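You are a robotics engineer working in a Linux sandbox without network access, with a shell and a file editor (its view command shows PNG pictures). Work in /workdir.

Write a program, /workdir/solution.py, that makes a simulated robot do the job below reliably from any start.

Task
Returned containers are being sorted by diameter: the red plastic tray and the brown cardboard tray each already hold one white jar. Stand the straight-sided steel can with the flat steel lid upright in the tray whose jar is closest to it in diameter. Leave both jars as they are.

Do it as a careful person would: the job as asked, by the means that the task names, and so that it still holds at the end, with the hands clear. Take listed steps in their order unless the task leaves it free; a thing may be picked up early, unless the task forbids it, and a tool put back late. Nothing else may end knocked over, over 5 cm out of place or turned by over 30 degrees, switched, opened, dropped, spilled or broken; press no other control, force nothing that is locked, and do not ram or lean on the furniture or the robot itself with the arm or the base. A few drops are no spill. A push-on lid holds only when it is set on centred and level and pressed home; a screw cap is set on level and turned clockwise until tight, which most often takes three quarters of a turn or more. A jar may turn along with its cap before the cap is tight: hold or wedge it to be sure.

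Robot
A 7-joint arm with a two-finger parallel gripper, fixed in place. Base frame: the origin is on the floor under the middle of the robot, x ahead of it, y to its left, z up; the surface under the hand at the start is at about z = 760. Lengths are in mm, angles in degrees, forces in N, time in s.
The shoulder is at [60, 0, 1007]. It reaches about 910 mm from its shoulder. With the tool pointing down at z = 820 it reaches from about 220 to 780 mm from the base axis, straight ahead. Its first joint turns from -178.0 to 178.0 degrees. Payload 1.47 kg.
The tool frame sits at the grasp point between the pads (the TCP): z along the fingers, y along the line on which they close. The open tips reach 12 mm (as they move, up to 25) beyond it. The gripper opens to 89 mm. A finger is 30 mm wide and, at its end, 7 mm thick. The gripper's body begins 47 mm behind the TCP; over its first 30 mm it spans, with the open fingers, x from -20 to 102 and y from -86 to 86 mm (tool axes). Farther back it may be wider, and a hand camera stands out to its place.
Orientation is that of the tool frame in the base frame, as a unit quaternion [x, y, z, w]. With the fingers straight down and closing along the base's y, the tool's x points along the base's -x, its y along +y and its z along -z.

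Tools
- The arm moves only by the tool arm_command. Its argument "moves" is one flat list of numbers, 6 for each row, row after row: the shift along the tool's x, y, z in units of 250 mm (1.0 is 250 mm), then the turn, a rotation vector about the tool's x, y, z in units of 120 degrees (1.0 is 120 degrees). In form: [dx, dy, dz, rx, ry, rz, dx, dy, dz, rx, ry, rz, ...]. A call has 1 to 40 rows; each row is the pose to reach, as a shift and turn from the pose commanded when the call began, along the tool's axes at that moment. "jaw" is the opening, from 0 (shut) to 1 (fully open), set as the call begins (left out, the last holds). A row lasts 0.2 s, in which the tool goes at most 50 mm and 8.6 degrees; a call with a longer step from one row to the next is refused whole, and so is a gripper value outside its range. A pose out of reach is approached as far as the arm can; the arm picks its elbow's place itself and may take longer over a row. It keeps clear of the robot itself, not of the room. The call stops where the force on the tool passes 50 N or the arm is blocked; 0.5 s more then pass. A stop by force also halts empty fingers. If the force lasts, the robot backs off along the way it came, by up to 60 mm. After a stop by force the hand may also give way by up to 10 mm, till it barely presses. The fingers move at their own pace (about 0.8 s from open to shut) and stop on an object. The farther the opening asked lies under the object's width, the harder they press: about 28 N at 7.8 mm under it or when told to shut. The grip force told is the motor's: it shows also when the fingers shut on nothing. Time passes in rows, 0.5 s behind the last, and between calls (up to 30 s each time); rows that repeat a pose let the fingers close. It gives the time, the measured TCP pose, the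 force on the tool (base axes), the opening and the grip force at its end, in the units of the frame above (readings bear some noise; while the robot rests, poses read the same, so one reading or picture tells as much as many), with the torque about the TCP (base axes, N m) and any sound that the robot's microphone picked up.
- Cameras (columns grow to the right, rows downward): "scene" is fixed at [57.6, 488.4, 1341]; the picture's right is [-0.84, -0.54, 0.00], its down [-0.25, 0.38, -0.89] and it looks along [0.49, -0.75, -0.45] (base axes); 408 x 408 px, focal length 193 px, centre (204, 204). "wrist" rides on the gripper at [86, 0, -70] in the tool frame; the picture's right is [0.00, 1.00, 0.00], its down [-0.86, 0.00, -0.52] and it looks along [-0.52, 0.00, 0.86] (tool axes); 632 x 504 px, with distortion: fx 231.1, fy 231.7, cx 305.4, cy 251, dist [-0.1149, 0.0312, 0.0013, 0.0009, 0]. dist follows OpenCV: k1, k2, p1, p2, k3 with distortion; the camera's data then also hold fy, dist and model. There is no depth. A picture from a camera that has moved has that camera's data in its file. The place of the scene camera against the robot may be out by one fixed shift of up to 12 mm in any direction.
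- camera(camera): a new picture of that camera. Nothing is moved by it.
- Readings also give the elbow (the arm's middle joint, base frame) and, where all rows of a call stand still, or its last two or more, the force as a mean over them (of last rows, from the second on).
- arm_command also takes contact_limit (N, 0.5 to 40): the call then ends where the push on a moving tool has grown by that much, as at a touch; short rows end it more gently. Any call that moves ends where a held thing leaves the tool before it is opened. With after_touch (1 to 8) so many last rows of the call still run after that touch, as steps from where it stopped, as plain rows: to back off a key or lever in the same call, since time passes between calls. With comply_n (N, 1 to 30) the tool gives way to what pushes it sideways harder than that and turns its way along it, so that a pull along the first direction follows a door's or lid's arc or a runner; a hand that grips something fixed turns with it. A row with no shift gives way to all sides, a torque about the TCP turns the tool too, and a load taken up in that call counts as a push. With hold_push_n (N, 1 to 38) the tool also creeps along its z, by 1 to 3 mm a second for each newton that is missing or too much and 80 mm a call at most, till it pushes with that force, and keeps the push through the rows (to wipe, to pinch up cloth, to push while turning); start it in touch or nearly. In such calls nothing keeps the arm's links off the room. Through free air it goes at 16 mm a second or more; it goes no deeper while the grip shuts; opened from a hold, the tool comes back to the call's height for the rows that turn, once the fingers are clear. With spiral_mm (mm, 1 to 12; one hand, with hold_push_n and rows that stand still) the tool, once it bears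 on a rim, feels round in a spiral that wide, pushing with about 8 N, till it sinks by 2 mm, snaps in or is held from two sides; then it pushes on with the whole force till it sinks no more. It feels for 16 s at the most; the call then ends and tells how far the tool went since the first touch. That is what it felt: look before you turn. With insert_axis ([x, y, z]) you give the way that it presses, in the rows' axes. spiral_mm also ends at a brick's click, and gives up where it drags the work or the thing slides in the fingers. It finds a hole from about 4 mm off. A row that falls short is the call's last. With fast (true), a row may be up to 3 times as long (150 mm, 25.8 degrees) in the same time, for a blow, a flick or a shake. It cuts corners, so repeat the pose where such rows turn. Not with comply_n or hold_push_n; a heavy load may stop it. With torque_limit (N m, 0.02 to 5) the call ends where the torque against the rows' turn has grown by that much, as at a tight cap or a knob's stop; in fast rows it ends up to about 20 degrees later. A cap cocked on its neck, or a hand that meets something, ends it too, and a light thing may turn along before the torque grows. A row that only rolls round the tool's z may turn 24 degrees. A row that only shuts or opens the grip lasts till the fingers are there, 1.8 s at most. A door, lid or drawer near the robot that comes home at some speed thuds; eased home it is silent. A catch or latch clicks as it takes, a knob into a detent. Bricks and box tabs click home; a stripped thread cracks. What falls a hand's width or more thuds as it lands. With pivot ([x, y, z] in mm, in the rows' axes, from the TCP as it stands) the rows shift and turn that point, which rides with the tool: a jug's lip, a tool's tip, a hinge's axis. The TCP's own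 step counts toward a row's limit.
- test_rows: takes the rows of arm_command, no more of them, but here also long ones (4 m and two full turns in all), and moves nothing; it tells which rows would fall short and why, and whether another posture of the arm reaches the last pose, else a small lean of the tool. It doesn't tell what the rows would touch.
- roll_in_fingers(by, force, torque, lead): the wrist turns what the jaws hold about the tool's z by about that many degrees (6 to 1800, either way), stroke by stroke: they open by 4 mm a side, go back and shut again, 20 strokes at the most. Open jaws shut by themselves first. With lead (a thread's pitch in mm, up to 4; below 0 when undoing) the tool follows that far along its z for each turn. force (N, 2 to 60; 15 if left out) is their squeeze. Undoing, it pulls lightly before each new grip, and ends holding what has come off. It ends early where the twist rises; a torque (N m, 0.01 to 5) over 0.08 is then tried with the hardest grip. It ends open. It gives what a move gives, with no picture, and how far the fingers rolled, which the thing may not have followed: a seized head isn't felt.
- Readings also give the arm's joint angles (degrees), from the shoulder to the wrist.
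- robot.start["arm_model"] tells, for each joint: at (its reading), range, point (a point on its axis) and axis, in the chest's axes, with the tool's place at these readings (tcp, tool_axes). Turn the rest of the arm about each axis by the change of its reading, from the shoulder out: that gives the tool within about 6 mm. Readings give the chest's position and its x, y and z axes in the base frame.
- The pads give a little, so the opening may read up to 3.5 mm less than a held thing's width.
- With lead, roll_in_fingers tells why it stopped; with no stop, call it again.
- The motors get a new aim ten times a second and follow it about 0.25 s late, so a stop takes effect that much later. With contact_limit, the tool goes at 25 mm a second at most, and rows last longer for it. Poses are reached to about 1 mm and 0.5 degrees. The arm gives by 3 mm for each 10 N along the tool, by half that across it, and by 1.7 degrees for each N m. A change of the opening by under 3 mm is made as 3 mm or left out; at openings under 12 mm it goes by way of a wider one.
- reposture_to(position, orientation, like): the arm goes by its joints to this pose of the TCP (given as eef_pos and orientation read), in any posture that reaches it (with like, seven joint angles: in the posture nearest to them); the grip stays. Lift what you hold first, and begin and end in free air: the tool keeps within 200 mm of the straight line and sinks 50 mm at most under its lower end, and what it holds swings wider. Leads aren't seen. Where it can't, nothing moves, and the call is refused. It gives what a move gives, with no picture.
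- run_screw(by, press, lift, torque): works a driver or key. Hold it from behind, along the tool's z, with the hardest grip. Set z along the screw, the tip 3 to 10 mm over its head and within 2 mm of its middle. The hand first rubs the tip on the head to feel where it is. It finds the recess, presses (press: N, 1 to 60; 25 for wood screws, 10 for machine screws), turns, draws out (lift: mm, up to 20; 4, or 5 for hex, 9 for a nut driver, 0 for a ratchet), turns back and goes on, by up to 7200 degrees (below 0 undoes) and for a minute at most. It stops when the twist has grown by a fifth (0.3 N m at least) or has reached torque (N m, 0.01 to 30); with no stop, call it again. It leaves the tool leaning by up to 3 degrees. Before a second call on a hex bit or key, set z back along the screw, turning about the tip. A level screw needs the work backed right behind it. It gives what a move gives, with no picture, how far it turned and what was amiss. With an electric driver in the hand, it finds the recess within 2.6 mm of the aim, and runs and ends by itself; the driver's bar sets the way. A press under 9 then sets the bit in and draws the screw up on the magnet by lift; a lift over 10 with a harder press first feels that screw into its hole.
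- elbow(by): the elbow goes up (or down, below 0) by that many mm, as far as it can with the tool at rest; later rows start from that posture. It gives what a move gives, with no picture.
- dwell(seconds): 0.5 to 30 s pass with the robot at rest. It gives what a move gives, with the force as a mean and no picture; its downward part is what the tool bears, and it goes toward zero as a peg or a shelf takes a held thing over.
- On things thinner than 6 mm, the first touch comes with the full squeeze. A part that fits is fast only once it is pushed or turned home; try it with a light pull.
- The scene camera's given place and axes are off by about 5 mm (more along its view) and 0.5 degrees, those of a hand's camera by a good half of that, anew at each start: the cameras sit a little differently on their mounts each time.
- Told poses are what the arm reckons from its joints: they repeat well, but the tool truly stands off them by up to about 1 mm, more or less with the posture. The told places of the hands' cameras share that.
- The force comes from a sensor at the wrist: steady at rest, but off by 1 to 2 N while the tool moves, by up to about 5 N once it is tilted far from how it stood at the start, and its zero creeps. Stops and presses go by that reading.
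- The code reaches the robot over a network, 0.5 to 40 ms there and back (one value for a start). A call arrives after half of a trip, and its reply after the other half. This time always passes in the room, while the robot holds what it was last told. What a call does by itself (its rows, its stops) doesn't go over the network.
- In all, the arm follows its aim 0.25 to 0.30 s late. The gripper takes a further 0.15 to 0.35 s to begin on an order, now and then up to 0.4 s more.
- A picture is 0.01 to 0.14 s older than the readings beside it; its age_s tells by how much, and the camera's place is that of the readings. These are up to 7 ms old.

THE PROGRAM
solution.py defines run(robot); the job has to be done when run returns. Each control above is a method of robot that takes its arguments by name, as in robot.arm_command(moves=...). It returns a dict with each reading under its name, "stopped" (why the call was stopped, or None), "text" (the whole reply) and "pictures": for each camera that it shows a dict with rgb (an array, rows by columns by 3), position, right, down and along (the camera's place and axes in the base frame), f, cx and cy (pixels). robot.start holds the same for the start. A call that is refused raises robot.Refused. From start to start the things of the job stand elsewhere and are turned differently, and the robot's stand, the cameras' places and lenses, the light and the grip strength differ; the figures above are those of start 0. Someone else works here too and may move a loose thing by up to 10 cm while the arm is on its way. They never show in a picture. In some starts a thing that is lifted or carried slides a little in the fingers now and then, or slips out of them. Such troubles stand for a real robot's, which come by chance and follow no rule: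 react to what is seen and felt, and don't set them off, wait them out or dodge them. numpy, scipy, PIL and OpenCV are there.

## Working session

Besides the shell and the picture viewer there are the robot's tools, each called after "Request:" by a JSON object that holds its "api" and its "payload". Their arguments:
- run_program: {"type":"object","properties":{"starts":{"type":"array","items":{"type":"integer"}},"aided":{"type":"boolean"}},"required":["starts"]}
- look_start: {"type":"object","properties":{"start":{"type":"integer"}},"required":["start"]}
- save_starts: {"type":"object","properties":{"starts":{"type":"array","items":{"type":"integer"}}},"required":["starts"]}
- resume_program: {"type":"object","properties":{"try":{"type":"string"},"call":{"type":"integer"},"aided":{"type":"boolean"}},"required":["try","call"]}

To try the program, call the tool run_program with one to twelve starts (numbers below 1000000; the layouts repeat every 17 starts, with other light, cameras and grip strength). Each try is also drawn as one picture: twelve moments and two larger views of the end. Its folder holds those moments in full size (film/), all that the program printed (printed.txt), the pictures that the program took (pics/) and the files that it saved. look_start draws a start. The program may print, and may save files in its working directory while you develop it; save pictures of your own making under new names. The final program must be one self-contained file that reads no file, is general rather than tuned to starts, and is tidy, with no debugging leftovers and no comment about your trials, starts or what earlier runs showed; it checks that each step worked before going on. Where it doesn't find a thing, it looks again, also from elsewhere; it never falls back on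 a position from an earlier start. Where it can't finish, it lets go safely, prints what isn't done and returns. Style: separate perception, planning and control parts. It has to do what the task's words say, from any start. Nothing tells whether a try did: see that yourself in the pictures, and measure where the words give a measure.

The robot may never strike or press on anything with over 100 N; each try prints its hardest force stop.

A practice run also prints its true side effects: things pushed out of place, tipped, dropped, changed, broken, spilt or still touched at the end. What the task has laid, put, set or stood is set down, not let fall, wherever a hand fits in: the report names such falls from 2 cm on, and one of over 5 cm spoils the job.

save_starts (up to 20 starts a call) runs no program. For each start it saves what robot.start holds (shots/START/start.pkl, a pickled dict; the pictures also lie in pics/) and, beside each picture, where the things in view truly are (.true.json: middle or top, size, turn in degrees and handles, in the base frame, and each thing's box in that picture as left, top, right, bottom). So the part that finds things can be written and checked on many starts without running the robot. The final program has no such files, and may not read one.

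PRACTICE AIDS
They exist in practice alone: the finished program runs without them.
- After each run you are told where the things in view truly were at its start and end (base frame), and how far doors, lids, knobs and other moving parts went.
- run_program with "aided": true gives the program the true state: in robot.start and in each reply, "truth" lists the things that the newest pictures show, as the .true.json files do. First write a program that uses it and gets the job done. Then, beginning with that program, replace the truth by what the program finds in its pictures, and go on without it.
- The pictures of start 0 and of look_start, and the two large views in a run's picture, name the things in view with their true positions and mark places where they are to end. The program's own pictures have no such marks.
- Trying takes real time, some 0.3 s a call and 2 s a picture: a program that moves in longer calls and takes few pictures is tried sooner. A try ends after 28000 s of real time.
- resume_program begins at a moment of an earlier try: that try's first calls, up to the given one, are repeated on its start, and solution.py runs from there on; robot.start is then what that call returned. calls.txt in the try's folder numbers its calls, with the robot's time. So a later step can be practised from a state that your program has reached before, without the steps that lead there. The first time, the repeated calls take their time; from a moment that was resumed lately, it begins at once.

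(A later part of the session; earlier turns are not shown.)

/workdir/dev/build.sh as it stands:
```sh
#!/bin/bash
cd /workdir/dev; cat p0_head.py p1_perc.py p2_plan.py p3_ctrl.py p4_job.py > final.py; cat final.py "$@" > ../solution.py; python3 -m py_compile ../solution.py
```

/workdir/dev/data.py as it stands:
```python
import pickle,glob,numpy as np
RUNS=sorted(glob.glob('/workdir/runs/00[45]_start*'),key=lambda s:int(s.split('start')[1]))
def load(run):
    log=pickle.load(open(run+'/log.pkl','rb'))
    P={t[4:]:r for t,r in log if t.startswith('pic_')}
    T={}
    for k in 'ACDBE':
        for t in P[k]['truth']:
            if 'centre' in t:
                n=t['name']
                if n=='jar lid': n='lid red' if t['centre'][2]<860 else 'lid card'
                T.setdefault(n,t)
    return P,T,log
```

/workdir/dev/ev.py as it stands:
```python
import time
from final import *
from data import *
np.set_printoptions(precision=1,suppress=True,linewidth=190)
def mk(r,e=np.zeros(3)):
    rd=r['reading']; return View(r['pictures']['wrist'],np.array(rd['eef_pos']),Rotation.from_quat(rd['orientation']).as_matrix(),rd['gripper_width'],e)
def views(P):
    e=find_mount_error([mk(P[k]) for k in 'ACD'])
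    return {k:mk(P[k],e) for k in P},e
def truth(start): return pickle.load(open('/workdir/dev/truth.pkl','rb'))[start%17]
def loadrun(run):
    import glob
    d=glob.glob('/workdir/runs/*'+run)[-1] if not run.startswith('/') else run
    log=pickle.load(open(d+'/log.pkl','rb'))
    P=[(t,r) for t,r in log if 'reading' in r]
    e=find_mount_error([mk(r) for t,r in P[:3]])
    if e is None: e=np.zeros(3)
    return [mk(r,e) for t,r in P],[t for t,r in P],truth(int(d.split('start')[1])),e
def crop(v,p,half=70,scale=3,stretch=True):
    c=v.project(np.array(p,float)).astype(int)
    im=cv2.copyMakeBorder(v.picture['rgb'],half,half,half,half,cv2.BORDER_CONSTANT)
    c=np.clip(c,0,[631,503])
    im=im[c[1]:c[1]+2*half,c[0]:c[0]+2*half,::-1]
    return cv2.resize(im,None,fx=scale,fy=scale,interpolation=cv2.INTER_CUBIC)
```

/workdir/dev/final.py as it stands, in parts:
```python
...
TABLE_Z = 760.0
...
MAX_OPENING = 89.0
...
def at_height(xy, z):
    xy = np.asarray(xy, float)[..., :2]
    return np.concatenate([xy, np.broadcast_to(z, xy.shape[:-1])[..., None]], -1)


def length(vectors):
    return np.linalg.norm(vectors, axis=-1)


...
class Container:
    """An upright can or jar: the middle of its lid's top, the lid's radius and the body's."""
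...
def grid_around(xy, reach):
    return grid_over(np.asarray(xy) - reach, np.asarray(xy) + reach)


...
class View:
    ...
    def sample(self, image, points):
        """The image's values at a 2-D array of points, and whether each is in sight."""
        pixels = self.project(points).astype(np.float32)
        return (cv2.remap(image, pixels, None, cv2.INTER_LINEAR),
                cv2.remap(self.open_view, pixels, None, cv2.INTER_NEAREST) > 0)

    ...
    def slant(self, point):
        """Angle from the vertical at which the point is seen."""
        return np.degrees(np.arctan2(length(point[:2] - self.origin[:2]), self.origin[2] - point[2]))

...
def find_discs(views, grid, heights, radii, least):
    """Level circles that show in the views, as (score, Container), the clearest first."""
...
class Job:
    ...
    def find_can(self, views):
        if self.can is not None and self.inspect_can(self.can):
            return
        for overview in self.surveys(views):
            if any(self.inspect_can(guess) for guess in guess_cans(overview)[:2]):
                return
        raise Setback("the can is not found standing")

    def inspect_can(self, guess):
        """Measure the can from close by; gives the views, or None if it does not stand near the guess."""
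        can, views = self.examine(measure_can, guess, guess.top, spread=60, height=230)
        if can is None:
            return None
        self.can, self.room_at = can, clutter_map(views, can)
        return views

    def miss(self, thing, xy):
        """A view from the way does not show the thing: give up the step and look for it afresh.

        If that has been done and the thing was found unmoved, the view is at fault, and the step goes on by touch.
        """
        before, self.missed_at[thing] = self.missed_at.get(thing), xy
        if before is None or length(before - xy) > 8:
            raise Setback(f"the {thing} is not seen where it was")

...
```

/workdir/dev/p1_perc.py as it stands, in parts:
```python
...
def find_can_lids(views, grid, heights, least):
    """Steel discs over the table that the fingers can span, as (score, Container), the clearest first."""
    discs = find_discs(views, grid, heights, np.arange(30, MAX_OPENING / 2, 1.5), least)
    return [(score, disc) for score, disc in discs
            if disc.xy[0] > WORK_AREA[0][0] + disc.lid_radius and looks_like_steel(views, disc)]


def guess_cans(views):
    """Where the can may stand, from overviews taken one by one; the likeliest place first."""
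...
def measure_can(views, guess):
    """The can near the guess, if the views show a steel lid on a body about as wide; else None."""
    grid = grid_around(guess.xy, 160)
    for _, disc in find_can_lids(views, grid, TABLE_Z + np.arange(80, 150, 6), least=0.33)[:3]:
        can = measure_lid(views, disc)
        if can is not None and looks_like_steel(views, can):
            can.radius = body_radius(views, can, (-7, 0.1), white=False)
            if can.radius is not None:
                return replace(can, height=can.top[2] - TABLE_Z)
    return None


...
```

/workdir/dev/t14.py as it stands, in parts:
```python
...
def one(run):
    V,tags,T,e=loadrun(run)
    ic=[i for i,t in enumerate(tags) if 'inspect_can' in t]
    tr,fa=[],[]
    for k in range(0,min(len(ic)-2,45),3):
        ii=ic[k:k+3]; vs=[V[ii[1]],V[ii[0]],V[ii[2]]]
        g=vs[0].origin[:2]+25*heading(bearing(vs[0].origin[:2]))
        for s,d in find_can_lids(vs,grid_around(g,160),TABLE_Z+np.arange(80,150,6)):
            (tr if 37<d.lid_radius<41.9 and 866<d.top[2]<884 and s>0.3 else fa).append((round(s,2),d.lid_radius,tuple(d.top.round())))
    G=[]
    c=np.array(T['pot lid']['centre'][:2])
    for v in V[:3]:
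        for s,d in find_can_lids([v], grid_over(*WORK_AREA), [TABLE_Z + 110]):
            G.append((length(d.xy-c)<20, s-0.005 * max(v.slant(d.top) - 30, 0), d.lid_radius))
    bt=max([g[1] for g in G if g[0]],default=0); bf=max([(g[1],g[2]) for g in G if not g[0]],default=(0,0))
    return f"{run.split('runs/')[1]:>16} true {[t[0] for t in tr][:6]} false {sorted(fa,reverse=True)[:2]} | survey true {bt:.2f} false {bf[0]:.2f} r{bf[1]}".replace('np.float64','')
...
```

Request:
{"api": "run_program", "payload": {"starts": [20,37,54,71,88,46,63,80,97,131]}}

```text
start 20: the program ran to its end; ended at 85 s after 48 calls; force stops 0; side effects: none; picture: runs/012_start20/film.png
truly, at the start (base frame, mm): spare wash pot middle [329.0, 116.0, 815.0], turned -72.0 degrees; card tray top [837.0, 108.0, 764.0], turned -104.0 degrees; taped weight middle [400.0, 380.0, 844.0], turned 143.0 degrees; pot lid middle [329.0, 116.0, 866.0], turned -72.0 degrees; glass sheet middle [400.0, 428.0, 772.0], turned 92.0 degrees; glass sheet middle [400.0, 420.0, 764.0], turned 92.0 degrees
truly, at the end (base frame, mm): spare wash pot middle [878.0, 97.0, 819.0], turned -178.0 degrees; card tray top [837.0, 108.0, 764.0], turned -104.0 degrees; jar lid middle [768.0, 120.0, 873.0], turned -104.0 degrees; pot lid middle [878.0, 97.0, 870.0], turned -178.0 degrees; taped weight middle [740.0, 350.0, 836.0], turned 144.0 degrees; reagent jar middle [768.0, 120.0, 820.0], turned -104.0 degrees; card tray middle [837.0, 108.0, 810.0], turned -104.0 degrees; glass sheet middle [740.0, 390.0, 764.0], turned 92.0 degrees; webbing bundle middle [740.0, -107.0, 824.0], turned 179.0 degrees; steel ruler middle [1150.0, 430.0, 811.0], turned 90.0 degrees; webbing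 bundle middle [851.0, -180.0, 864.0], turned 89.0 degrees; webbing bundle middle [740.0, -180.0, 864.0], turned 91.0 degrees
Done: the can (72 mm) stands in the cardboard tray; jars: 90 mm in the red tray, 73 mm in the cardboard tray.

start 37: the program ran to its end; ended at 83 s after 48 calls; force stops 0; side effects: none; picture: runs/012_start37/film.png
truly, at the start (base frame, mm): spare wash pot middle [329.0, 116.0, 815.0], turned -72.0 degrees; pot lid middle [329.0, 116.0, 866.0], turned -72.0 degrees; taped weight middle [400.0, 380.0, 844.0], turned 143.0 degrees; jar lid middle [768.0, 120.0, 873.0], turned -104.0 degrees; jar lid middle [390.0, -200.0, 853.0], turned 90.0 degrees; webbing bundle middle [629.0, -180.0, 864.0], turned 92.0 degrees; reagent jar middle [768.0, 120.0, 820.0], turned -104.0 degrees; trim jar middle [390.0, -200.0, 810.0], turned 90.0 degrees; reject tray middle [390.0, -200.0, 790.0], turned 90.0 degrees; webbing bundle middle [740.0, -107.0, 824.0], turned 179.0 degrees; webbing bundle middle [629.0, -180.0, 784.0], turned 90.0 degrees; glass sheet middle [400.0, 420.0, 764.0], turned 92.0 degrees; glass sheet middle [400.0, 428.0, 772.0], turned 92.0 degrees; taped weight middle [740.0, 350.0, 836.0], turned 144.0 degrees; webbing bundle middle [740.0, -180.0, 864.0], turned 91.0 degrees
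truly, at the end (base frame, mm): spare wash pot middle [886.0, 97.0, 819.0], turned -158.0 degrees; card tray top [837.0, 108.0, 764.0], turned -104.0 degrees; jar lid middle [768.0, 120.0, 873.0], turned -104.0 degrees; pot lid middle [886.0, 97.0, 870.0], turned -158.0 degrees; taped weight middle [740.0, 350.0, 836.0], turned 144.0 degrees; reagent jar middle [768.0, 120.0, 820.0], turned -104.0 degrees; card tray middle [837.0, 108.0, 810.0], turned -104.0 degrees; glass sheet middle [740.0, 390.0, 764.0], turned 92.0 degrees; webbing bundle middle [740.0, -107.0, 824.0], turned 179.0 degrees; steel ruler middle [1150.0, 430.0, 811.0], turned 90.0 degrees; webbing bundle middle [851.0, -180.0, 864.0], turned 89.0 degrees; webbing bundle middle [740.0, -180.0, 864.0], turned 91.0 degrees
Done: the can (73 mm) stands in the cardboard tray; jars: 91 mm in the red tray, 73 mm in the cardboard tray.

start 54: the program ran to its end; ended at 84 s after 48 calls; force stops 0; side effects: none; picture: runs/012_start54/film.png
truly, at the start (base frame, mm): spare wash pot middle [329.0, 116.0, 815.0], turned -72.0 degrees; card tray top [837.0, 108.0, 764.0], turned -104.0 degrees; pot lid middle [329.0, 116.0, 866.0], turned -72.0 degrees; taped weight middle [400.0, 380.0, 844.0], turned 143.0 degrees; glass sheet middle [400.0, 428.0, 772.0], turned 92.0 degrees; glass sheet middle [400.0, 420.0, 764.0], turned 92.0 degrees; jar lid middle [768.0, 120.0, 873.0], turned -104.0 degrees; taped weight middle [740.0, 350.0, 836.0], turned 144.0 degrees; reagent jar middle [768.0, 120.0, 820.0], turned -104.0 degrees; jar lid middle [390.0, -200.0, 853.0], turned 90.0 degrees
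truly, at the end (base frame, mm): spare wash pot middle [886.0, 99.0, 819.0], turned -158.0 degrees; card tray top [837.0, 108.0, 764.0], turned -104.0 degrees; jar lid middle [768.0, 120.0, 873.0], turned -104.0 degrees; pot lid middle [886.0, 99.0, 870.0], turned -158.0 degrees; taped weight middle [740.0, 350.0, 836.0], turned 144.0 degrees; reagent jar middle [768.0, 120.0, 820.0], turned -104.0 degrees; card tray middle [837.0, 108.0, 810.0], turned -104.0 degrees; glass sheet middle [740.0, 390.0, 764.0], turned 92.0 degrees; webbing bundle middle [740.0, -107.0, 824.0], turned 179.0 degrees; steel ruler middle [1150.0, 430.0, 811.0], turned 90.0 degrees; webbing bundle middle [851.0, -180.0, 864.0], turned 89.0 degrees
Done: the can (73 mm) stands in the cardboard tray; jars: 91 mm in the red tray, 73 mm in the cardboard tray.

start 71: the program ran to its end; ended at 85 s after 48 calls; force stops 0; side effects: none; picture: runs/012_start71/film.png
truly, at the start (base frame, mm): spare wash pot middle [329.0, 116.0, 815.0], turned -72.0 degrees; card tray top [837.0, 108.0, 764.0], turned -104.0 degrees; taped weight middle [400.0, 380.0, 844.0], turned 143.0 degrees; pot lid middle [329.0, 116.0, 866.0], turned -72.0 degrees; glass sheet middle [400.0, 428.0, 772.0], turned 92.0 degrees; glass sheet middle [400.0, 420.0, 764.0], turned 92.0 degrees
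truly, at the end (base frame, mm): spare wash pot middle [877.0, 98.0, 819.0], turned -178.0 degrees; card tray top [837.0, 108.0, 764.0], turned -104.0 degrees; jar lid middle [768.0, 120.0, 873.0], turned -104.0 degrees; pot lid middle [877.0, 98.0, 870.0], turned -178.0 degrees; taped weight middle [740.0, 350.0, 836.0], turned 144.0 degrees; reagent jar middle [768.0, 120.0, 820.0], turned -104.0 degrees; card tray middle [837.0, 108.0, 810.0], turned -104.0 degrees; glass sheet middle [740.0, 390.0, 764.0], turned 92.0 degrees; webbing bundle middle [740.0, -107.0, 824.0], turned 179.0 degrees; steel ruler middle [1150.0, 430.0, 811.0], turned 90.0 degrees; webbing bundle middle [851.0, -180.0, 864.0], turned 89.0 degrees; webbing bundle middle [740.0, -180.0, 864.0], turned 91.0 degrees
Done: the can (72 mm) stands in the cardboard tray; jars: 91 mm in the red tray, 73 mm in the cardboard tray.

start 88: the program ran to its end; ended at 84 s after 48 calls; force stops 0; side effects: none; picture: runs/012_start88/film.png
truly, at the start (base frame, mm): spare wash pot middle [329.0, 116.0, 815.0], turned -72.0 degrees; taped weight middle [400.0, 380.0, 844.0], turned 143.0 degrees; glass sheet middle [400.0, 428.0, 772.0], turned 92.0 degrees; glass sheet middle [400.0, 420.0, 764.0], turned 92.0 degrees; pot lid middle [329.0, 116.0, 866.0], turned -72.0 degrees; taped weight middle [740.0, 350.0, 836.0], turned 144.0 degrees; glass sheet middle [740.0, 390.0, 764.0], turned 92.0 degrees
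truly, at the end (base frame, mm): spare wash pot middle [878.0, 99.0, 819.0], turned -177.0 degrees; card tray top [837.0, 108.0, 764.0], turned -104.0 degrees; jar lid middle [768.0, 120.0, 873.0], turned -104.0 degrees; pot lid middle [878.0, 99.0, 870.0], turned -177.0 degrees; taped weight middle [740.0, 350.0, 836.0], turned 144.0 degrees; reagent jar middle [768.0, 120.0, 820.0], turned -104.0 degrees; card tray middle [837.0, 108.0, 810.0], turned -104.0 degrees; glass sheet middle [740.0, 390.0, 764.0], turned 92.0 degrees; webbing bundle middle [740.0, -107.0, 824.0], turned 179.0 degrees; steel ruler middle [1150.0, 430.0, 811.0], turned 90.0 degrees; webbing bundle middle [851.0, -180.0, 864.0], turned 89.0 degrees; webbing bundle middle [740.0, -180.0, 864.0], turned 91.0 degrees
Done: the can (72 mm) stands in the cardboard tray; jars: 90 mm in the red tray, 73 mm in the cardboard tray.

start 46: the program ran to its end; ended at 89 s after 50 calls; force stops 0; side effects: none; picture: runs/012_start46/film.png
truly, at the start (base frame, mm): spare wash pot middle [297.0, 162.0, 815.0], turned -118.0 degrees; pot lid middle [297.0, 162.0, 866.0], turned -118.0 degrees; webbing bundle middle [579.0, -130.0, 864.0], turned 92.0 degrees; jar lid middle [340.0, -150.0, 853.0], turned 90.0 degrees; trim jar middle [340.0, -150.0, 810.0], turned 90.0 degrees; webbing bundle middle [690.0, -130.0, 864.0], turned 91.0 degrees; webbing bundle middle [579.0, -130.0, 784.0], turned 90.0 degrees; webbing bundle middle [690.0, -57.0, 824.0], turned 179.0 degrees; reject tray middle [340.0, -150.0, 790.0], turned 90.0 degrees; webbing bundle middle [690.0, -130.0, 824.0], turned -179.0 degrees; sample crate middle [690.0, -130.0, 822.0], turned 90.0 degrees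; jar lid middle [781.0, 153.0, 873.0], turned -86.0 degrees; webbing bundle middle [690.0, -130.0, 784.0], turned 92.0 degrees; webbing bundle middle [690.0, -203.0, 824.0], turned 178.0 degrees; webbing bundle middle [801.0, -130.0, 864.0], turned 89.0 degrees; reagent jar middle [781.0, 153.0, 820.0], turned -86.0 degrees
truly, at the end (base frame, mm): spare wash pot middle [888.0, 165.0, 819.0], turned 128.0 degrees; card tray top [850.0, 163.0, 764.0], turned -86.0 degrees; jar lid middle [781.0, 153.0, 873.0], turned -86.0 degrees; pot lid middle [888.0, 165.0, 870.0], turned 128.0 degrees; reagent jar middle [781.0, 153.0, 820.0], turned -86.0 degrees; taped weight middle [690.0, 400.0, 836.0], turned 144.0 degrees; card tray middle [850.0, 163.0, 810.0], turned -86.0 degrees; glass sheet middle [690.0, 440.0, 764.0], turned 92.0 degrees; webbing bundle middle [690.0, -57.0, 824.0], turned 179.0 degrees; steel ruler middle [1100.0, 480.0, 811.0], turned 90.0 degrees; webbing bundle middle [801.0, -130.0, 864.0], turned 89.0 degrees
Done: the can (73 mm) stands in the cardboard tray; jars: 91 mm in the red tray, 73 mm in the cardboard tray.

start 63: the program ran to its end; ended at 94 s after 56 calls; force stops 0; side effects: none; picture: runs/012_start63/film.png
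truly, at the start (base frame, mm): spare wash pot middle [297.0, 162.0, 815.0], turned -118.0 degrees; webbing bundle middle [579.0, -130.0, 864.0], turned 92.0 degrees; jar lid middle [340.0, -150.0, 853.0], turned 90.0 degrees; trim jar middle [340.0, -150.0, 810.0], turned 90.0 degrees; webbing bundle middle [579.0, -130.0, 784.0], turned 90.0 degrees; reject tray middle [340.0, -150.0, 790.0], turned 90.0 degrees; webbing bundle middle [690.0, -130.0, 864.0], turned 91.0 degrees; webbing bundle middle [690.0, -57.0, 824.0], turned 179.0 degrees; webbing bundle middle [690.0, -130.0, 824.0], turned -179.0 degrees; pot lid middle [297.0, 162.0, 866.0], turned -118.0 degrees; sample crate middle [690.0, -130.0, 822.0], turned 90.0 degrees; webbing bundle middle [690.0, -203.0, 824.0], turned 178.0 degrees; webbing bundle middle [690.0, -130.0, 784.0], turned 92.0 degrees; webbing bundle middle [801.0, -130.0, 864.0], turned 89.0 degrees; jar lid middle [781.0, 153.0, 873.0], turned -86.0 degrees; webbing bundle middle [660.0, -365.0, 824.0], turned 179.0 degrees
truly, at the end (base frame, mm): spare wash pot middle [890.0, 166.0, 819.0], turned 129.0 degrees; card tray top [850.0, 163.0, 764.0], turned -86.0 degrees; jar lid middle [781.0, 153.0, 873.0], turned -86.0 degrees; pot lid middle [890.0, 166.0, 870.0], turned 129.0 degrees; reagent jar middle [781.0, 153.0, 820.0], turned -86.0 degrees; taped weight middle [690.0, 400.0, 836.0], turned 144.0 degrees; card tray middle [850.0, 163.0, 810.0], turned -86.0 degrees; glass sheet middle [690.0, 440.0, 764.0], turned 92.0 degrees; webbing bundle middle [690.0, -57.0, 824.0], turned 179.0 degrees; steel ruler middle [1100.0, 480.0, 811.0], turned 90.0 degrees; webbing bundle middle [801.0, -130.0, 864.0], turned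 89.0 degrees
Done: the can (72 mm) stands in the cardboard tray; jars: 90 mm in the red tray, 72 mm in the cardboard tray.

start 80: the program ran to its end; ended at 88 s after 51 calls; force stops 0; side effects: none; picture: runs/012_start80/film.png
truly, at the start (base frame, mm): spare wash pot middle [297.0, 162.0, 815.0], turned -118.0 degrees; pot lid middle [297.0, 162.0, 866.0], turned -118.0 degrees; taped weight middle [350.0, 430.0, 844.0], turned 143.0 degrees; glass sheet middle [350.0, 478.0, 772.0], turned 92.0 degrees; glass sheet middle [350.0, 470.0, 764.0], turned 92.0 degrees; taped weight middle [690.0, 400.0, 836.0], turned 144.0 degrees; jar lid middle [340.0, -150.0, 853.0], turned 90.0 degrees
truly, at the end (base frame, mm): spare wash pot middle [886.0, 165.0, 819.0], turned 129.0 degrees; card tray top [850.0, 163.0, 764.0], turned -86.0 degrees; jar lid middle [781.0, 153.0, 873.0], turned -86.0 degrees; pot lid middle [886.0, 165.0, 870.0], turned 129.0 degrees; reagent jar middle [781.0, 153.0, 820.0], turned -86.0 degrees; taped weight middle [690.0, 400.0, 836.0], turned 144.0 degrees; card tray middle [850.0, 163.0, 810.0], turned -86.0 degrees; glass sheet middle [690.0, 440.0, 764.0], turned 92.0 degrees; webbing bundle middle [690.0, -57.0, 824.0], turned 179.0 degrees; steel ruler middle [1100.0, 480.0, 811.0], turned 90.0 degrees; webbing bundle middle [801.0, -130.0, 864.0], turned 89.0 degrees; webbing bundle middle [690.0, -130.0, 864.0], turned 91.0 degrees
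Done: the can (73 mm) stands in the cardboard tray; jars: 91 mm in the red tray, 72 mm in the cardboard tray.

start 97: the program ran to its end; ended at 86 s after 50 calls; force stops 0; side effects: none; picture: runs/012_start97/film.png
truly, at the start (base frame, mm): spare wash pot middle [297.0, 162.0, 815.0], turned -118.0 degrees; pot lid middle [297.0, 162.0, 866.0], turned -118.0 degrees; taped weight middle [350.0, 430.0, 844.0], turned 143.0 degrees; glass sheet middle [350.0, 478.0, 772.0], turned 92.0 degrees; glass sheet middle [350.0, 470.0, 764.0], turned 92.0 degrees
truly, at the end (base frame, mm): spare wash pot middle [892.0, 167.0, 819.0], turned 168.0 degrees; card tray top [850.0, 163.0, 764.0], turned -86.0 degrees; jar lid middle [781.0, 153.0, 873.0], turned -86.0 degrees; pot lid middle [892.0, 167.0, 870.0], turned 168.0 degrees; reagent jar middle [781.0, 153.0, 820.0], turned -86.0 degrees; taped weight middle [690.0, 400.0, 836.0], turned 144.0 degrees; card tray middle [850.0, 163.0, 810.0], turned -86.0 degrees; glass sheet middle [690.0, 440.0, 764.0], turned 92.0 degrees; webbing bundle middle [690.0, -57.0, 824.0], turned 179.0 degrees; webbing bundle middle [801.0, -130.0, 864.0], turned 89.0 degrees; steel ruler middle [1100.0, 480.0, 811.0], turned 90.0 degrees; webbing bundle middle [690.0, -130.0, 864.0], turned 91.0 degrees; webbing bundle middle [690.0, -130.0, 824.0], turned -179.0 degrees
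Done: the can (73 mm) stands in the cardboard tray; jars: 90 mm in the red tray, 73 mm in the cardboard tray.

start 131: the program ran to its end; ended at 86 s after 50 calls; force stops 0; side effects: none; picture: runs/012_start131/film.png
truly, at the start (base frame, mm): spare wash pot middle [297.0, 162.0, 815.0], turned -118.0 degrees; pot lid middle [297.0, 162.0, 866.0], turned -118.0 degrees; taped weight middle [350.0, 430.0, 844.0], turned 143.0 degrees; glass sheet middle [350.0, 478.0, 772.0], turned 92.0 degrees; glass sheet middle [350.0, 470.0, 764.0], turned 92.0 degrees
truly, at the end (base frame, mm): spare wash pot middle [885.0, 165.0, 819.0], turned 128.0 degrees; card tray top [850.0, 163.0, 764.0], turned -86.0 degrees; jar lid middle [781.0, 153.0, 873.0], turned -86.0 degrees; pot lid middle [885.0, 165.0, 870.0], turned 128.0 degrees; reagent jar middle [781.0, 153.0, 820.0], turned -86.0 degrees; taped weight middle [690.0, 400.0, 836.0], turned 144.0 degrees; card tray middle [850.0, 163.0, 810.0], turned -86.0 degrees; glass sheet middle [690.0, 440.0, 764.0], turned 92.0 degrees; webbing bundle middle [690.0, -57.0, 824.0], turned 179.0 degrees; steel ruler middle [1100.0, 480.0, 811.0], turned 90.0 degrees; webbing bundle middle [801.0, -130.0, 864.0], turned 89.0 degrees; webbing bundle middle [690.0, -130.0, 864.0], turned 91.0 degrees
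Done: the can (72 mm) stands in the cardboard tray; jars: 90 mm in the red tray, 73 mm in the cardboard tray.
```

```bash
cd /workdir/dev; grep -E 'deliver' /workdir/runs/012_start63/dev.txt | cut -c1-150; OMP_NUM_THREADS=1 python3 t15.py '012_start*' | cut -c5-; sed -i 's/TABLE_Z+np.arange(80,150,6))/TABLE_Z+np.arange(80,150,6),0.2)/; s/\[TABLE_Z + 110\])/[TABLE_Z + 110],0.2)/; s#runs=sorted(.*#runs=sorted(glob.glob("/workdir/runs/"+sys.argv[1]))#' t14.py; OMP_NUM_THREADS=1 python3 t14.py '012_start*'
```

```text
move<carry_to<deliver 66.7 [297.7, 161.5, 1014.8] [21, -28, -13, 140, 30, 86, -121] F [-0.6, 0.3, -3.3] w 79.7 27.3 None []
move<carry_to<deliver 70.6 [557.9, 105.6, 1085.3] [-17, -22, 27, 134, 21, 27, -14] F [0.9, -1.0, -2.5] w 79.7 27.4 None []
PIC 17 look<look_past_can<deliver
move<carry_to<deliver 74.0 [888.3, 166.0, 1015.3] [3, 62, 26, 34, -29, 47, 8] F [0.8, -1.0, -2.1] w 79.7 27.5 None []
PIC 18 look<look_past_can<deliver
move<lower_until_touch<land_at<set_down_in<deliver 81.0 [888.7, 166.7, 869.8] [0, 66, 22, 50, -32, 27, 14] F [0.2, -0.5, -0.9] w 79.7 27.5 stopped in 
move<lower_until_touch<land_at<set_down_in<deliver 82.1 [888.4, 166.3, 869.8] [1, 66, 21, 50, -32, 27, 15] F [0.7, -0.4, -1.2] w 79.7 27.5 stopped in 
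set_jaw<open_jaw<release<set_down_in<deliver 83.3 [888.4, 166.4, 869.9] [1, 66, 21, 50, -32, 27, 15] F [0.6, -0.4, 0.5] w 88.3 0.1 None []
rise_to<release<set_down_in<deliver 85.2 [888.5, 166.9, 978.4] [2, 61, 24, 42, -28, 40, 10] F [0.6, -0.6, 0.6] w 88.3 0.1 None []
012_start131 L12 ag 0.91 | 0.70 3/10 3/10 3/5 3/5 | 0.95 2/2
 012_start20 L3  ag 0.92 | 1.00 6/4 6/4 6/4 6/4 | 0.91 2/1
 012_start37 L3  ag 0.99 | 0.75 6/8 6/8 6/8 6/8 | 0.94 0/1
 012_start46 L12 ag 0.92 | 0.74 2/9 2/9 2/9 2/3 | 0.96 2/1
 012_start54 L3  ag 0.97 | 0.78 3/8 3/9 3/9 3/8 | 0.94 2/1
 012_start63 L12 ag 0.95 | 0.89 4/1 4/8 4/8 4/8 | 0.97 1/0
 012_start71 L3  ag 0.98 | 1.00 4/1 4/2 4/1 4/1 | 0.99 1/1
 012_start80 L12 ag 0.94 | 0.89 3/8 3/8 3/8 3/8 | 0.79 1/0
 012_start88 L3  ag 0.94 | 0.99 5/1 5/1 5/1 5/1 | 0.93 1/1
 012_start97 L12 ag 0.92 | 0.76 1/4 1/4 1/4 1/4 | 0.92 0/1
    012_start131 true [(0.56), (0.71)] false [((0.22), (40.5), ((905.0), (37.0), (840.0))), ((0.21), (43.5), ((899.0), (303.0), (846.0)))] | survey true 0.57 false 0.56 r33.0
     012_start20 true [(0.42), (0.66)] false [] | survey true 0.49 false 0.22 r33.0
     012_start37 true [(0.44), (0.68)] false [] | survey true 0.41 false 0.19 r30.0
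     012_start46 true [(0.53), (0.72)] false [] | survey true 0.54 false 0.34 r34.5
     012_start54 true [(0.37), (0.69)] false [] | survey true 0.39 false 0.21 r40.5
     012_start63 true [(0.48), (0.73)] false [((0.21), (30.0), ((885.0), (48.0), (852.0)))] | survey true 0.45 false 0.55 r33.0
     012_start71 true [(0.51), (0.68)] false [((0.2), (43.5), ((822.0), (235.0), (864.0)))] | survey true 0.41 false 0.26 r30.0
     012_start80 true [(0.44), (0.64)] false [] | survey true 0.38 false 0.31 r34.5
     012_start88 true [(0.56), (0.71)] false [] | survey true 0.44 false 0.29 r30.0
     012_start97 true [(0.48), (0.69)] false [] | survey true 0.44 false 0.34 r34.5
```

View /workdir/runs/012_start63/film.png

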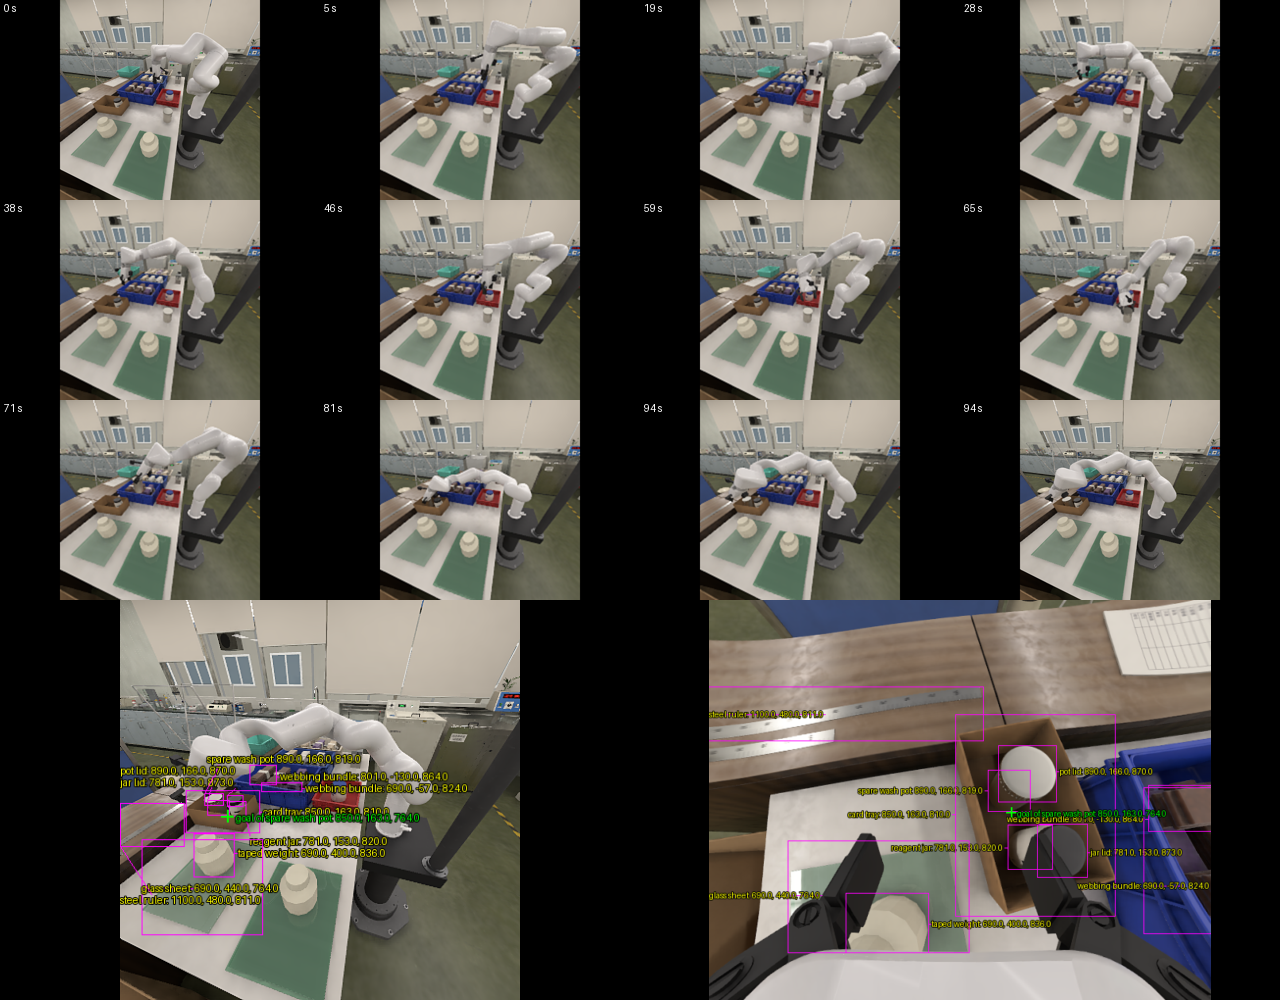

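```bash
cd /workdir/dev; cat > t16.py <<'EOF'
from ev import *
import final,glob,sys
from multiprocessing import Pool
def col(views,top,r):
    patch = at_height(grid_around(top[:2], r / 2), top[2])
    for view in sorted(views, key=lambda v: v.slant(top)):
        lab, seen = view.sample(view.lab, patch)
        if seen.mean() > 0.5:
            L,*t=np.median(lab[seen],axis=0); return [L,length(t),lab[seen][:,0].std()]
    return [np.nan]*3
def one(run):
    V,tags,T,e=loadrun(run); c=lambda n:np.array(T[n]['centre'])+[0,0,8]
    it=[i for i,t in enumerate(tags) if 'find_tray' in t and 'look_round' in t][-3:]
    ic=[i for i,t in enumerate(tags) if 'pick' in t][0]; ic=[ic-3,ic-2,ic-1]
    ie=[i for i,t in enumerate(tags) if 'check_result' in t][-3:]
    vs=[V[i] for i in ic]
    lid=[Container(c('pot lid'),39.5)]
    D=find_discs(vs,grid_around(c('pot lid')[:2],60),TABLE_Z+np.arange(80,150,6),np.arange(34.5,44.5,1.5),0.1)
    pv=[find_discs([v],grid_around(c('pot lid')[:2],50),[D[0][1].top[2]],[D[0][1].lid_radius],0.0)[0][0] for v in vs]
    return col([V[i] for i in it],c('lid card'),32)+col(vs,c('pot lid'),39)+[D[0][0]]+pv
if __name__=='__main__':
    runs=sorted(sum((glob.glob(f'/workdir/runs/{a}') for a in sys.argv[1:]),[]))
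    A=np.array(Pool(2).map(one,runs)); np.set_printoptions(precision=2)
    print('jar L,tint,std | can L,tint,std | score, per view'); print(np.nanpercentile(A,[0,5,50,95,100],axis=0))
    for k in np.argsort(A[:,6])[:4]: print(runs[k],A[k])
    for k in np.argsort(-A[:,0])[:3]: print(runs[k],A[k])
EOF
OMP_NUM_THREADS=1 python3 t16.py '00[89]_start*' '01[012]_start*'
```

```text
jar L,tint,std | can L,tint,std | score, per view
[[19.1   1.12  0.36 44.05  0.2   0.36  0.36  0.37  0.33  0.41]
 [19.33  1.45  0.38 46.4   0.49  0.43  0.43  0.41  0.36  0.47]
 [20.69  1.92  0.49 49.9   1.48  0.65  0.51  0.51  0.48  0.6 ]
 [22.6   2.63  0.83 52.07  2.45  1.59  0.56  0.59  0.56  0.7 ]
 [23.49  3.07  0.88 53.36  3.04  1.89  0.59  0.61  0.59  0.72]]
/workdir/runs/012_start54 [21.28  1.66  0.84 50.21  1.42  0.68  0.36  0.38  0.36  0.41]
/workdir/runs/008_start210 [20.09  1.83  0.65 48.24  1.65  0.61  0.43  0.42  0.36  0.56]
/workdir/runs/012_start20 [23.4   2.21  0.71 51.22  1.66  0.56  0.43  0.44  0.41  0.49]
/workdir/runs/008_start211 [21.32  2.24  0.65 51.25  1.54  1.21  0.43  0.37  0.39  0.62]
/workdir/runs/010_start1 [23.49  2.66  0.5  50.57  0.62  0.51  0.54  0.54  0.49  0.62]
/workdir/runs/012_start20 [23.4   2.21  0.71 51.22  1.66  0.56  0.43  0.44  0.41  0.49]
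/workdir/runs/011_start1 [22.68  2.21  0.46 51.78  0.87  0.54  0.53  0.56  0.44  0.61]
```

```bash
cd /workdir/dev; python3 - <<'EOF'
def sub(fn,a,b):
    s=open(fn).read(); assert s.count(a)==1,(fn,a,s.count(a)); open(fn,'w').write(s.replace(a,b))
sub('p1_perc.py','np.arange(30, MAX_OPENING / 2, 1.5), least)','np.arange(34.5, MAX_OPENING / 2, 1.5), least)')
sub('p1_perc.py','least=0.33)','least=0.3)')
sub('p1_perc.py','"""Steel discs over the table that the fingers can span, as','"""Steel discs over the table of a can\'s size that the fingers can span, as')
sub('p4_job.py','''            if any(self.inspect_can(guess) for guess in guess_cans(overview)[:2]):
''','''            guesses = [guess for guess in guess_cans(overview) if not self.is_a_jar(guess)]
            if any(self.inspect_can(guess) for guess in guesses[:2]):
''')
sub('p4_job.py','''        if can is None:
            return None
        self.can, self.room_at''','''        if can is None or self.is_a_jar(can):
            return None
        self.can, self.room_at''')
sub('p4_job.py','''    def miss(self''','''    def is_a_jar(self, container):
        return any(length(container.xy - tray.jar.xy) < tray.jar.radius for tray in self.trays.values())

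    def miss(self''')
EOF
./build.sh devlog.py; OMP_NUM_THREADS=1 python3 t14.py '00[67]_start*' | cut -c1-220;  OMP_NUM_THREADS=1 python3 t14.py '011_start2' | cut -c1-220; sed -n '/^# -* job/,$p' final.py
```

```text
    006_start100 true [(0.5), (0.75)] false [] | survey true 0.49 false 0.25 r36.0
    006_start114 true [(0.55), (0.73)] false [((0.28), (34.5), ((807.0), (-620.0), (888.0))), ((0.24), (34.5), ((655.0), (-366.0), (870.0)))] | survey true 0.44 false 0.35 r34.5
    007_start105 true [(0.51), (0.49), (0.67)] false [] | survey true 0.50 false 0.23 r42.0
    007_start107 true [(0.53), (0.52), (0.55), (0.52), (0.54), (0.53)] false [] | survey true 0.50 false 0.26 r34.5
    007_start111 true [(0.48), (0.71)] false [((0.23), (39.0), ((849.0), (7.0), (864.0))), ((0.22), (34.5), ((596.0), (-410.0), (864.0)))] | survey true 0.51 false 0.25 r42.0
    007_start112 true [(0.53), (0.53), (0.54), (0.71)] false [((0.22), (43.5), ((852.0), (206.0), (864.0)))] | survey true 0.55 false 0.33 r42.0
    007_start115 true [(0.4), (0.38), (0.37)] false [((0.24), (40.5), ((408.0), (-471.0), (876.0))), ((0.22), (40.5), ((406.0), (-468.0), (870.0)))] | survey true 0.43 false 0.34 r40.5
    007_start116 true [(0.52), (0.52), (0.51), (0.52), (0.52), (0.52)] false [] | survey true 0.59 false 0.25 r34.5
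      011_start2 true [(0.5)] false [((0.24), (37.5), ((604.0), (46.0), (900.0))), ((0.23), (42.0), ((580.0), (13.0), (864.0)))] | survey true 0.55 false 0.23 r42.0
# ----------------------------------------------------------------------- job

SURVEY_Z = 1220.0
FIRST_SURVEY = ((420.0, 120.0), (420.0, -110.0), (690.0, 20.0))
WIDER_SURVEY = ((600.0, -260.0), (780.0, 0.0), (600.0, 260.0), (340.0, 260.0), (340.0, 0.0))
SWINGS = (0.0, 30.0, -30.0)                      # after a miss, the next close look is from other sides
ATTEMPTS = 7


class Job:
    def __init__(self, robot):
        self.arm = Arm(robot)
        self.trays = {}
        self.can = None
        self.room_at = None
        self.grip = None
        self.taken_from = None
        self.has_fallen = False
        self.misses = 0
        self.missed_at = {}

    def do(self):
        views = self.first_look()
        problem = None
        for _ in range(ATTEMPTS):
            try:
                for name in TRAY_HUES:
                    self.trays[name] = self.find_tray(name, views)
                self.find_can(views)
                name = choose_tray(self.trays.values(), self.can).name
                if self.has_fallen or not stands_in(self.can, self.trays[name]):
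                    self.pick(self.trays[name])
                    self.deliver(name)
                    self.check_result(name)
                self.arm.rise_to(CLEAR_Z)
                jars = ", ".join(f"{2 * t.jar.radius:.0f} mm in the {t.name}" for t in self.trays.values())
                print(f"Done: the can ({2 * self.can.radius:.0f} mm) stands in the {name}; jars: {jars}.")
                return
            except Setback as setback:
                problem = setback
                print(f"Looking again: {setback}.")
                self.let_go_safely()
                views = None
        raise Trouble(problem)

    # finding things

    def survey(self, places):
        return [self.arm.look_from(at_height(xy, SURVEY_Z), at_height(xy, TABLE_Z), 50) for xy in places]

    def surveys(self, views):
        """Overviews of the table, as they are needed: those at hand, new ones, then from elsewhere."""
        if views is not None:
            yield views
        yield self.survey(FIRST_SURVEY)
        yield self.survey(WIDER_SURVEY)

    def first_look(self):
        """Survey the table, and learn from these pictures how the camera sits on the hand."""
        arm = self.arm
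        arm.open_jaw()
        xy = FIRST_SURVEY[0]
        arm.reposture(plan_view(arm.reach, at_height(xy, SURVEY_Z), at_height(xy, TABLE_Z), 50))
        views = []
        for places in (FIRST_SURVEY, WIDER_SURVEY):
            views += self.survey(places)
            error = find_mount_error(views)
            if error is not None:
                arm.mount_error = error
                break
        for view in views:
            view.remount(arm.mount_error)
        return views

    def examine(self, measure, guess, middle, spread, height):
        """Look round a guess from that height over it; gives what the measure makes of that, and the views."""
        views = self.arm.look_round(middle, spread, height, SWINGS[self.misses % len(SWINGS)])
        found = measure(views, guess)
        self.misses = self.misses + 1 if found is None else 0
        return found, views

    def find_tray(self, name, views):
        known = self.trays.get(name)
        if known is not None:
            tray = track_tray(self.arm.look_from(known.middle + 320 * UP, known.middle, 130), known)
            if tray is not None:
                return tray
        for overview in self.surveys(views):
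            for guess in guess_trays(overview, name)[:2]:
                tray, _ = self.examine(measure_tray, guess, guess.middle, spread=130, height=290)
                if tray is not None:
                    return tray
        raise Setback(f"the {name} with its jar is not found")

    def find_can(self, views):
        if self.can is not None and self.inspect_can(self.can):
            return
        for overview in self.surveys(views):
            guesses = [guess for guess in guess_cans(overview) if not self.is_a_jar(guess)]
            if any(self.inspect_can(guess) for guess in guesses[:2]):
                return
        raise Setback("the can is not found standing")

    def inspect_can(self, guess):
        """Measure the can from close by; gives the views, or None if it does not stand near the guess."""
        can, views = self.examine(measure_can, guess, guess.top, spread=60, height=230)
        if can is None or self.is_a_jar(can):
            return None
        self.can, self.room_at = can, clutter_map(views, can)
        return views

    def is_a_jar(self, container):
        return any(length(container.xy - tray.jar.xy) < tray.jar.radius for tray in self.trays.values())

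    def miss(self, thing, xy):
        """A view from the way does not show the thing: give up the step and look for it afresh.

        If that has been done and the thing was found unmoved, the view is at fault, and the step goes on by touch.
        """
        before, self.missed_at[thing] = self.missed_at.get(thing), xy
        if before is None or length(before - xy) > 8:
            raise Setback(f"the {thing} is not seen where it was")

    # moving the can

    def pick(self, tray):
        arm = self.arm
        grasp = plan_pick(arm.reach, self.can, tray, list(self.trays.values()), self.room_at)
        if grasp is None:
            raise Trouble(f"there is no clear way to take the can to a free spot in the {tray.name}")
        arm.travel(grasp.at(z=self.can.top[2] + 120))
        grasp = grasp.at(self.confirm_can())
        if arm.move(grasp.at(z=self.can.top[2] + 45), step=25):
            raise Setback("the hand met something over the can")
        grasp = grasp.at(self.confirm_can())
        if not arm.is_at(grasp.at(z=arm.tcp[2]), within=1.5):
            arm.move(grasp.at(z=arm.tcp[2]))
        if arm.move(grasp, step=8, contact_limit=6) or not arm.is_at(grasp):
            raise Setback("the fingers did not get round the lid")
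        arm.set_jaw(0.0)
        if not self.holding():
            raise Setback("the fingers did not close on the lid")
        self.grip = Grip(grasp.lean, 0.0, self.can.top[2] - arm.tcp[2])
        self.taken_from = arm.pose
        self.has_fallen = False

    def confirm_can(self):
        """The place of the can under the hand, from a new picture."""
        can = track_lid(self.arm.look(), self.can, 12)
        if can is None:
            self.miss("can", self.can.xy)
        else:
            self.can = can
        return self.can.xy

    def holding(self):
        return abs(self.arm.opening - 2 * self.can.lid_radius) < 10 and self.arm.reading["gripper_force"] > 8

    def check_hold(self):
        if not self.holding():
            self.can = replace(self.can, top=at_height(self.arm.tcp, self.can.top[2]))
            self.grip, self.has_fallen = None, True
            raise Setback("the can slipped from the fingers")

    def carry_to(self, goal, step=30.0):
        stopped = self.arm.move(goal, step)
        self.check_hold()
        if stopped or not self.arm.is_at(goal, within=6):
            raise Setback("the way with the can was blocked")

    def look_past_can(self):
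        """A view with the held can left out; it also tells whether the can has slid in the fingers."""
        view = self.arm.look()
        grip = measure_grip(view, self.can, self.grip)
        if grip is not None and grip.differs_from(self.grip):
            print("The can has slid in the fingers; allowing for it.")
            self.grip = grip
        view.hide_held(self.can, self.grip)
        return view

    def over(self, pose, tray):
        """That pose, with the can upright and high enough to pass over the tray."""
        return replace(pose, lean=self.grip.lean).at(z=carry_height(self.can, tray, self.grip))

    def spot_in(self, tray):
        spot = plan_placing(self.arm.reach, self.can, tray, self.grip)[1]
        if spot is None:
            raise Setback(f"with this grip there is no free spot in the {tray.name}")
        return spot

    def deliver(self, name):
        """Carry the can to the tray, looking for both again on the way, and stand it on the tray's floor."""
        arm, tray = self.arm, self.trays[name]
        for approach in range(3):
            self.carry_to(self.over(arm.pose, tray), step=25)
            self.carry_to(plan_overlook(arm.reach, tray, self.over(self.spot_in(tray), tray)))
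            seen = track_tray(self.look_past_can(), tray)
            if seen is None:
                self.miss(name, tray.xy)
            elif seen.differs_from(tray):
                print(f"The {name} or its jar stands elsewhere now; allowing for it.")
                self.trays[name] = tray = seen
            self.carry_to(self.over(self.spot_in(tray), tray))
            if rim_is_missing(self.look_past_can(), tray) and approach == 0:
                continue
            if self.set_down_in(tray):
                return
        raise Setback(f"the can did not come down on the floor of the {name}")

    def set_down_in(self, tray):
        """Tells whether the can was stood in the tray; if not, it is still held."""
        arm = self.arm
        spot = self.spot_in(tray)
        if not arm.is_at(self.over(spot, tray)):
            self.carry_to(self.over(spot, tray))
        landed = self.land_at(spot)
        self.check_hold()
        if landed:
            self.release()
        return landed

    def land_at(self, spot):
        """Lower the can; tells whether it has come to stand at about the height of that pose."""
        return self.arm.lower_until_touch(spot.raised(-12)) and self.arm.tcp[2] < spot.tcp[2] + 25

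    def release(self):
        arm, grip = self.arm, self.grip
        self.can = replace(self.can, top=arm.tcp + at_height(grip.ahead * heading(arm.pose.azimuth), grip.above))
        self.grip = None
        arm.open_jaw()
        arm.rise_to(self.can.top[2] + 100, step=20)

    def check_result(self, name):
        views = self.inspect_can(self.can)
        tray = track_tray(views[0], self.trays[name]) if views else None
        if tray is None or not stands_in(self.can, tray):
            raise Setback(f"the can is not seen standing in the {name}, next to the jar")

    def put_back(self):
        """Stand the held can on the table, where it was taken from or near there."""
        arm = self.arm
        z = max(carry_height(self.can, tray, self.grip) for tray in self.trays.values())
        for spot in plan_putting_back(arm.reach, self.can, self.grip, self.taken_from, self.room_at)[:4]:
            arm.rise_to(z)
            arm.move(spot.at(z=z), step=30)
            if not self.holding() or self.land_at(spot):
                break
        self.release()

    def let_go_safely(self):
        """Put the can back if it is in the hand, and lift the open hand clear."""
        if self.grip is not None and self.holding():
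            self.put_back()
        self.grip = None
        self.arm.open_jaw()
        self.arm.rise_to(CLEAR_Z)


def run(robot):
    job = Job(robot)
    try:
        job.do()
    except (Trouble, Setback, robot.Refused) as problem:
        job.let_go_safely()
        print(f"Not done: standing the can in the tray with the closest jar ({problem}).")
```

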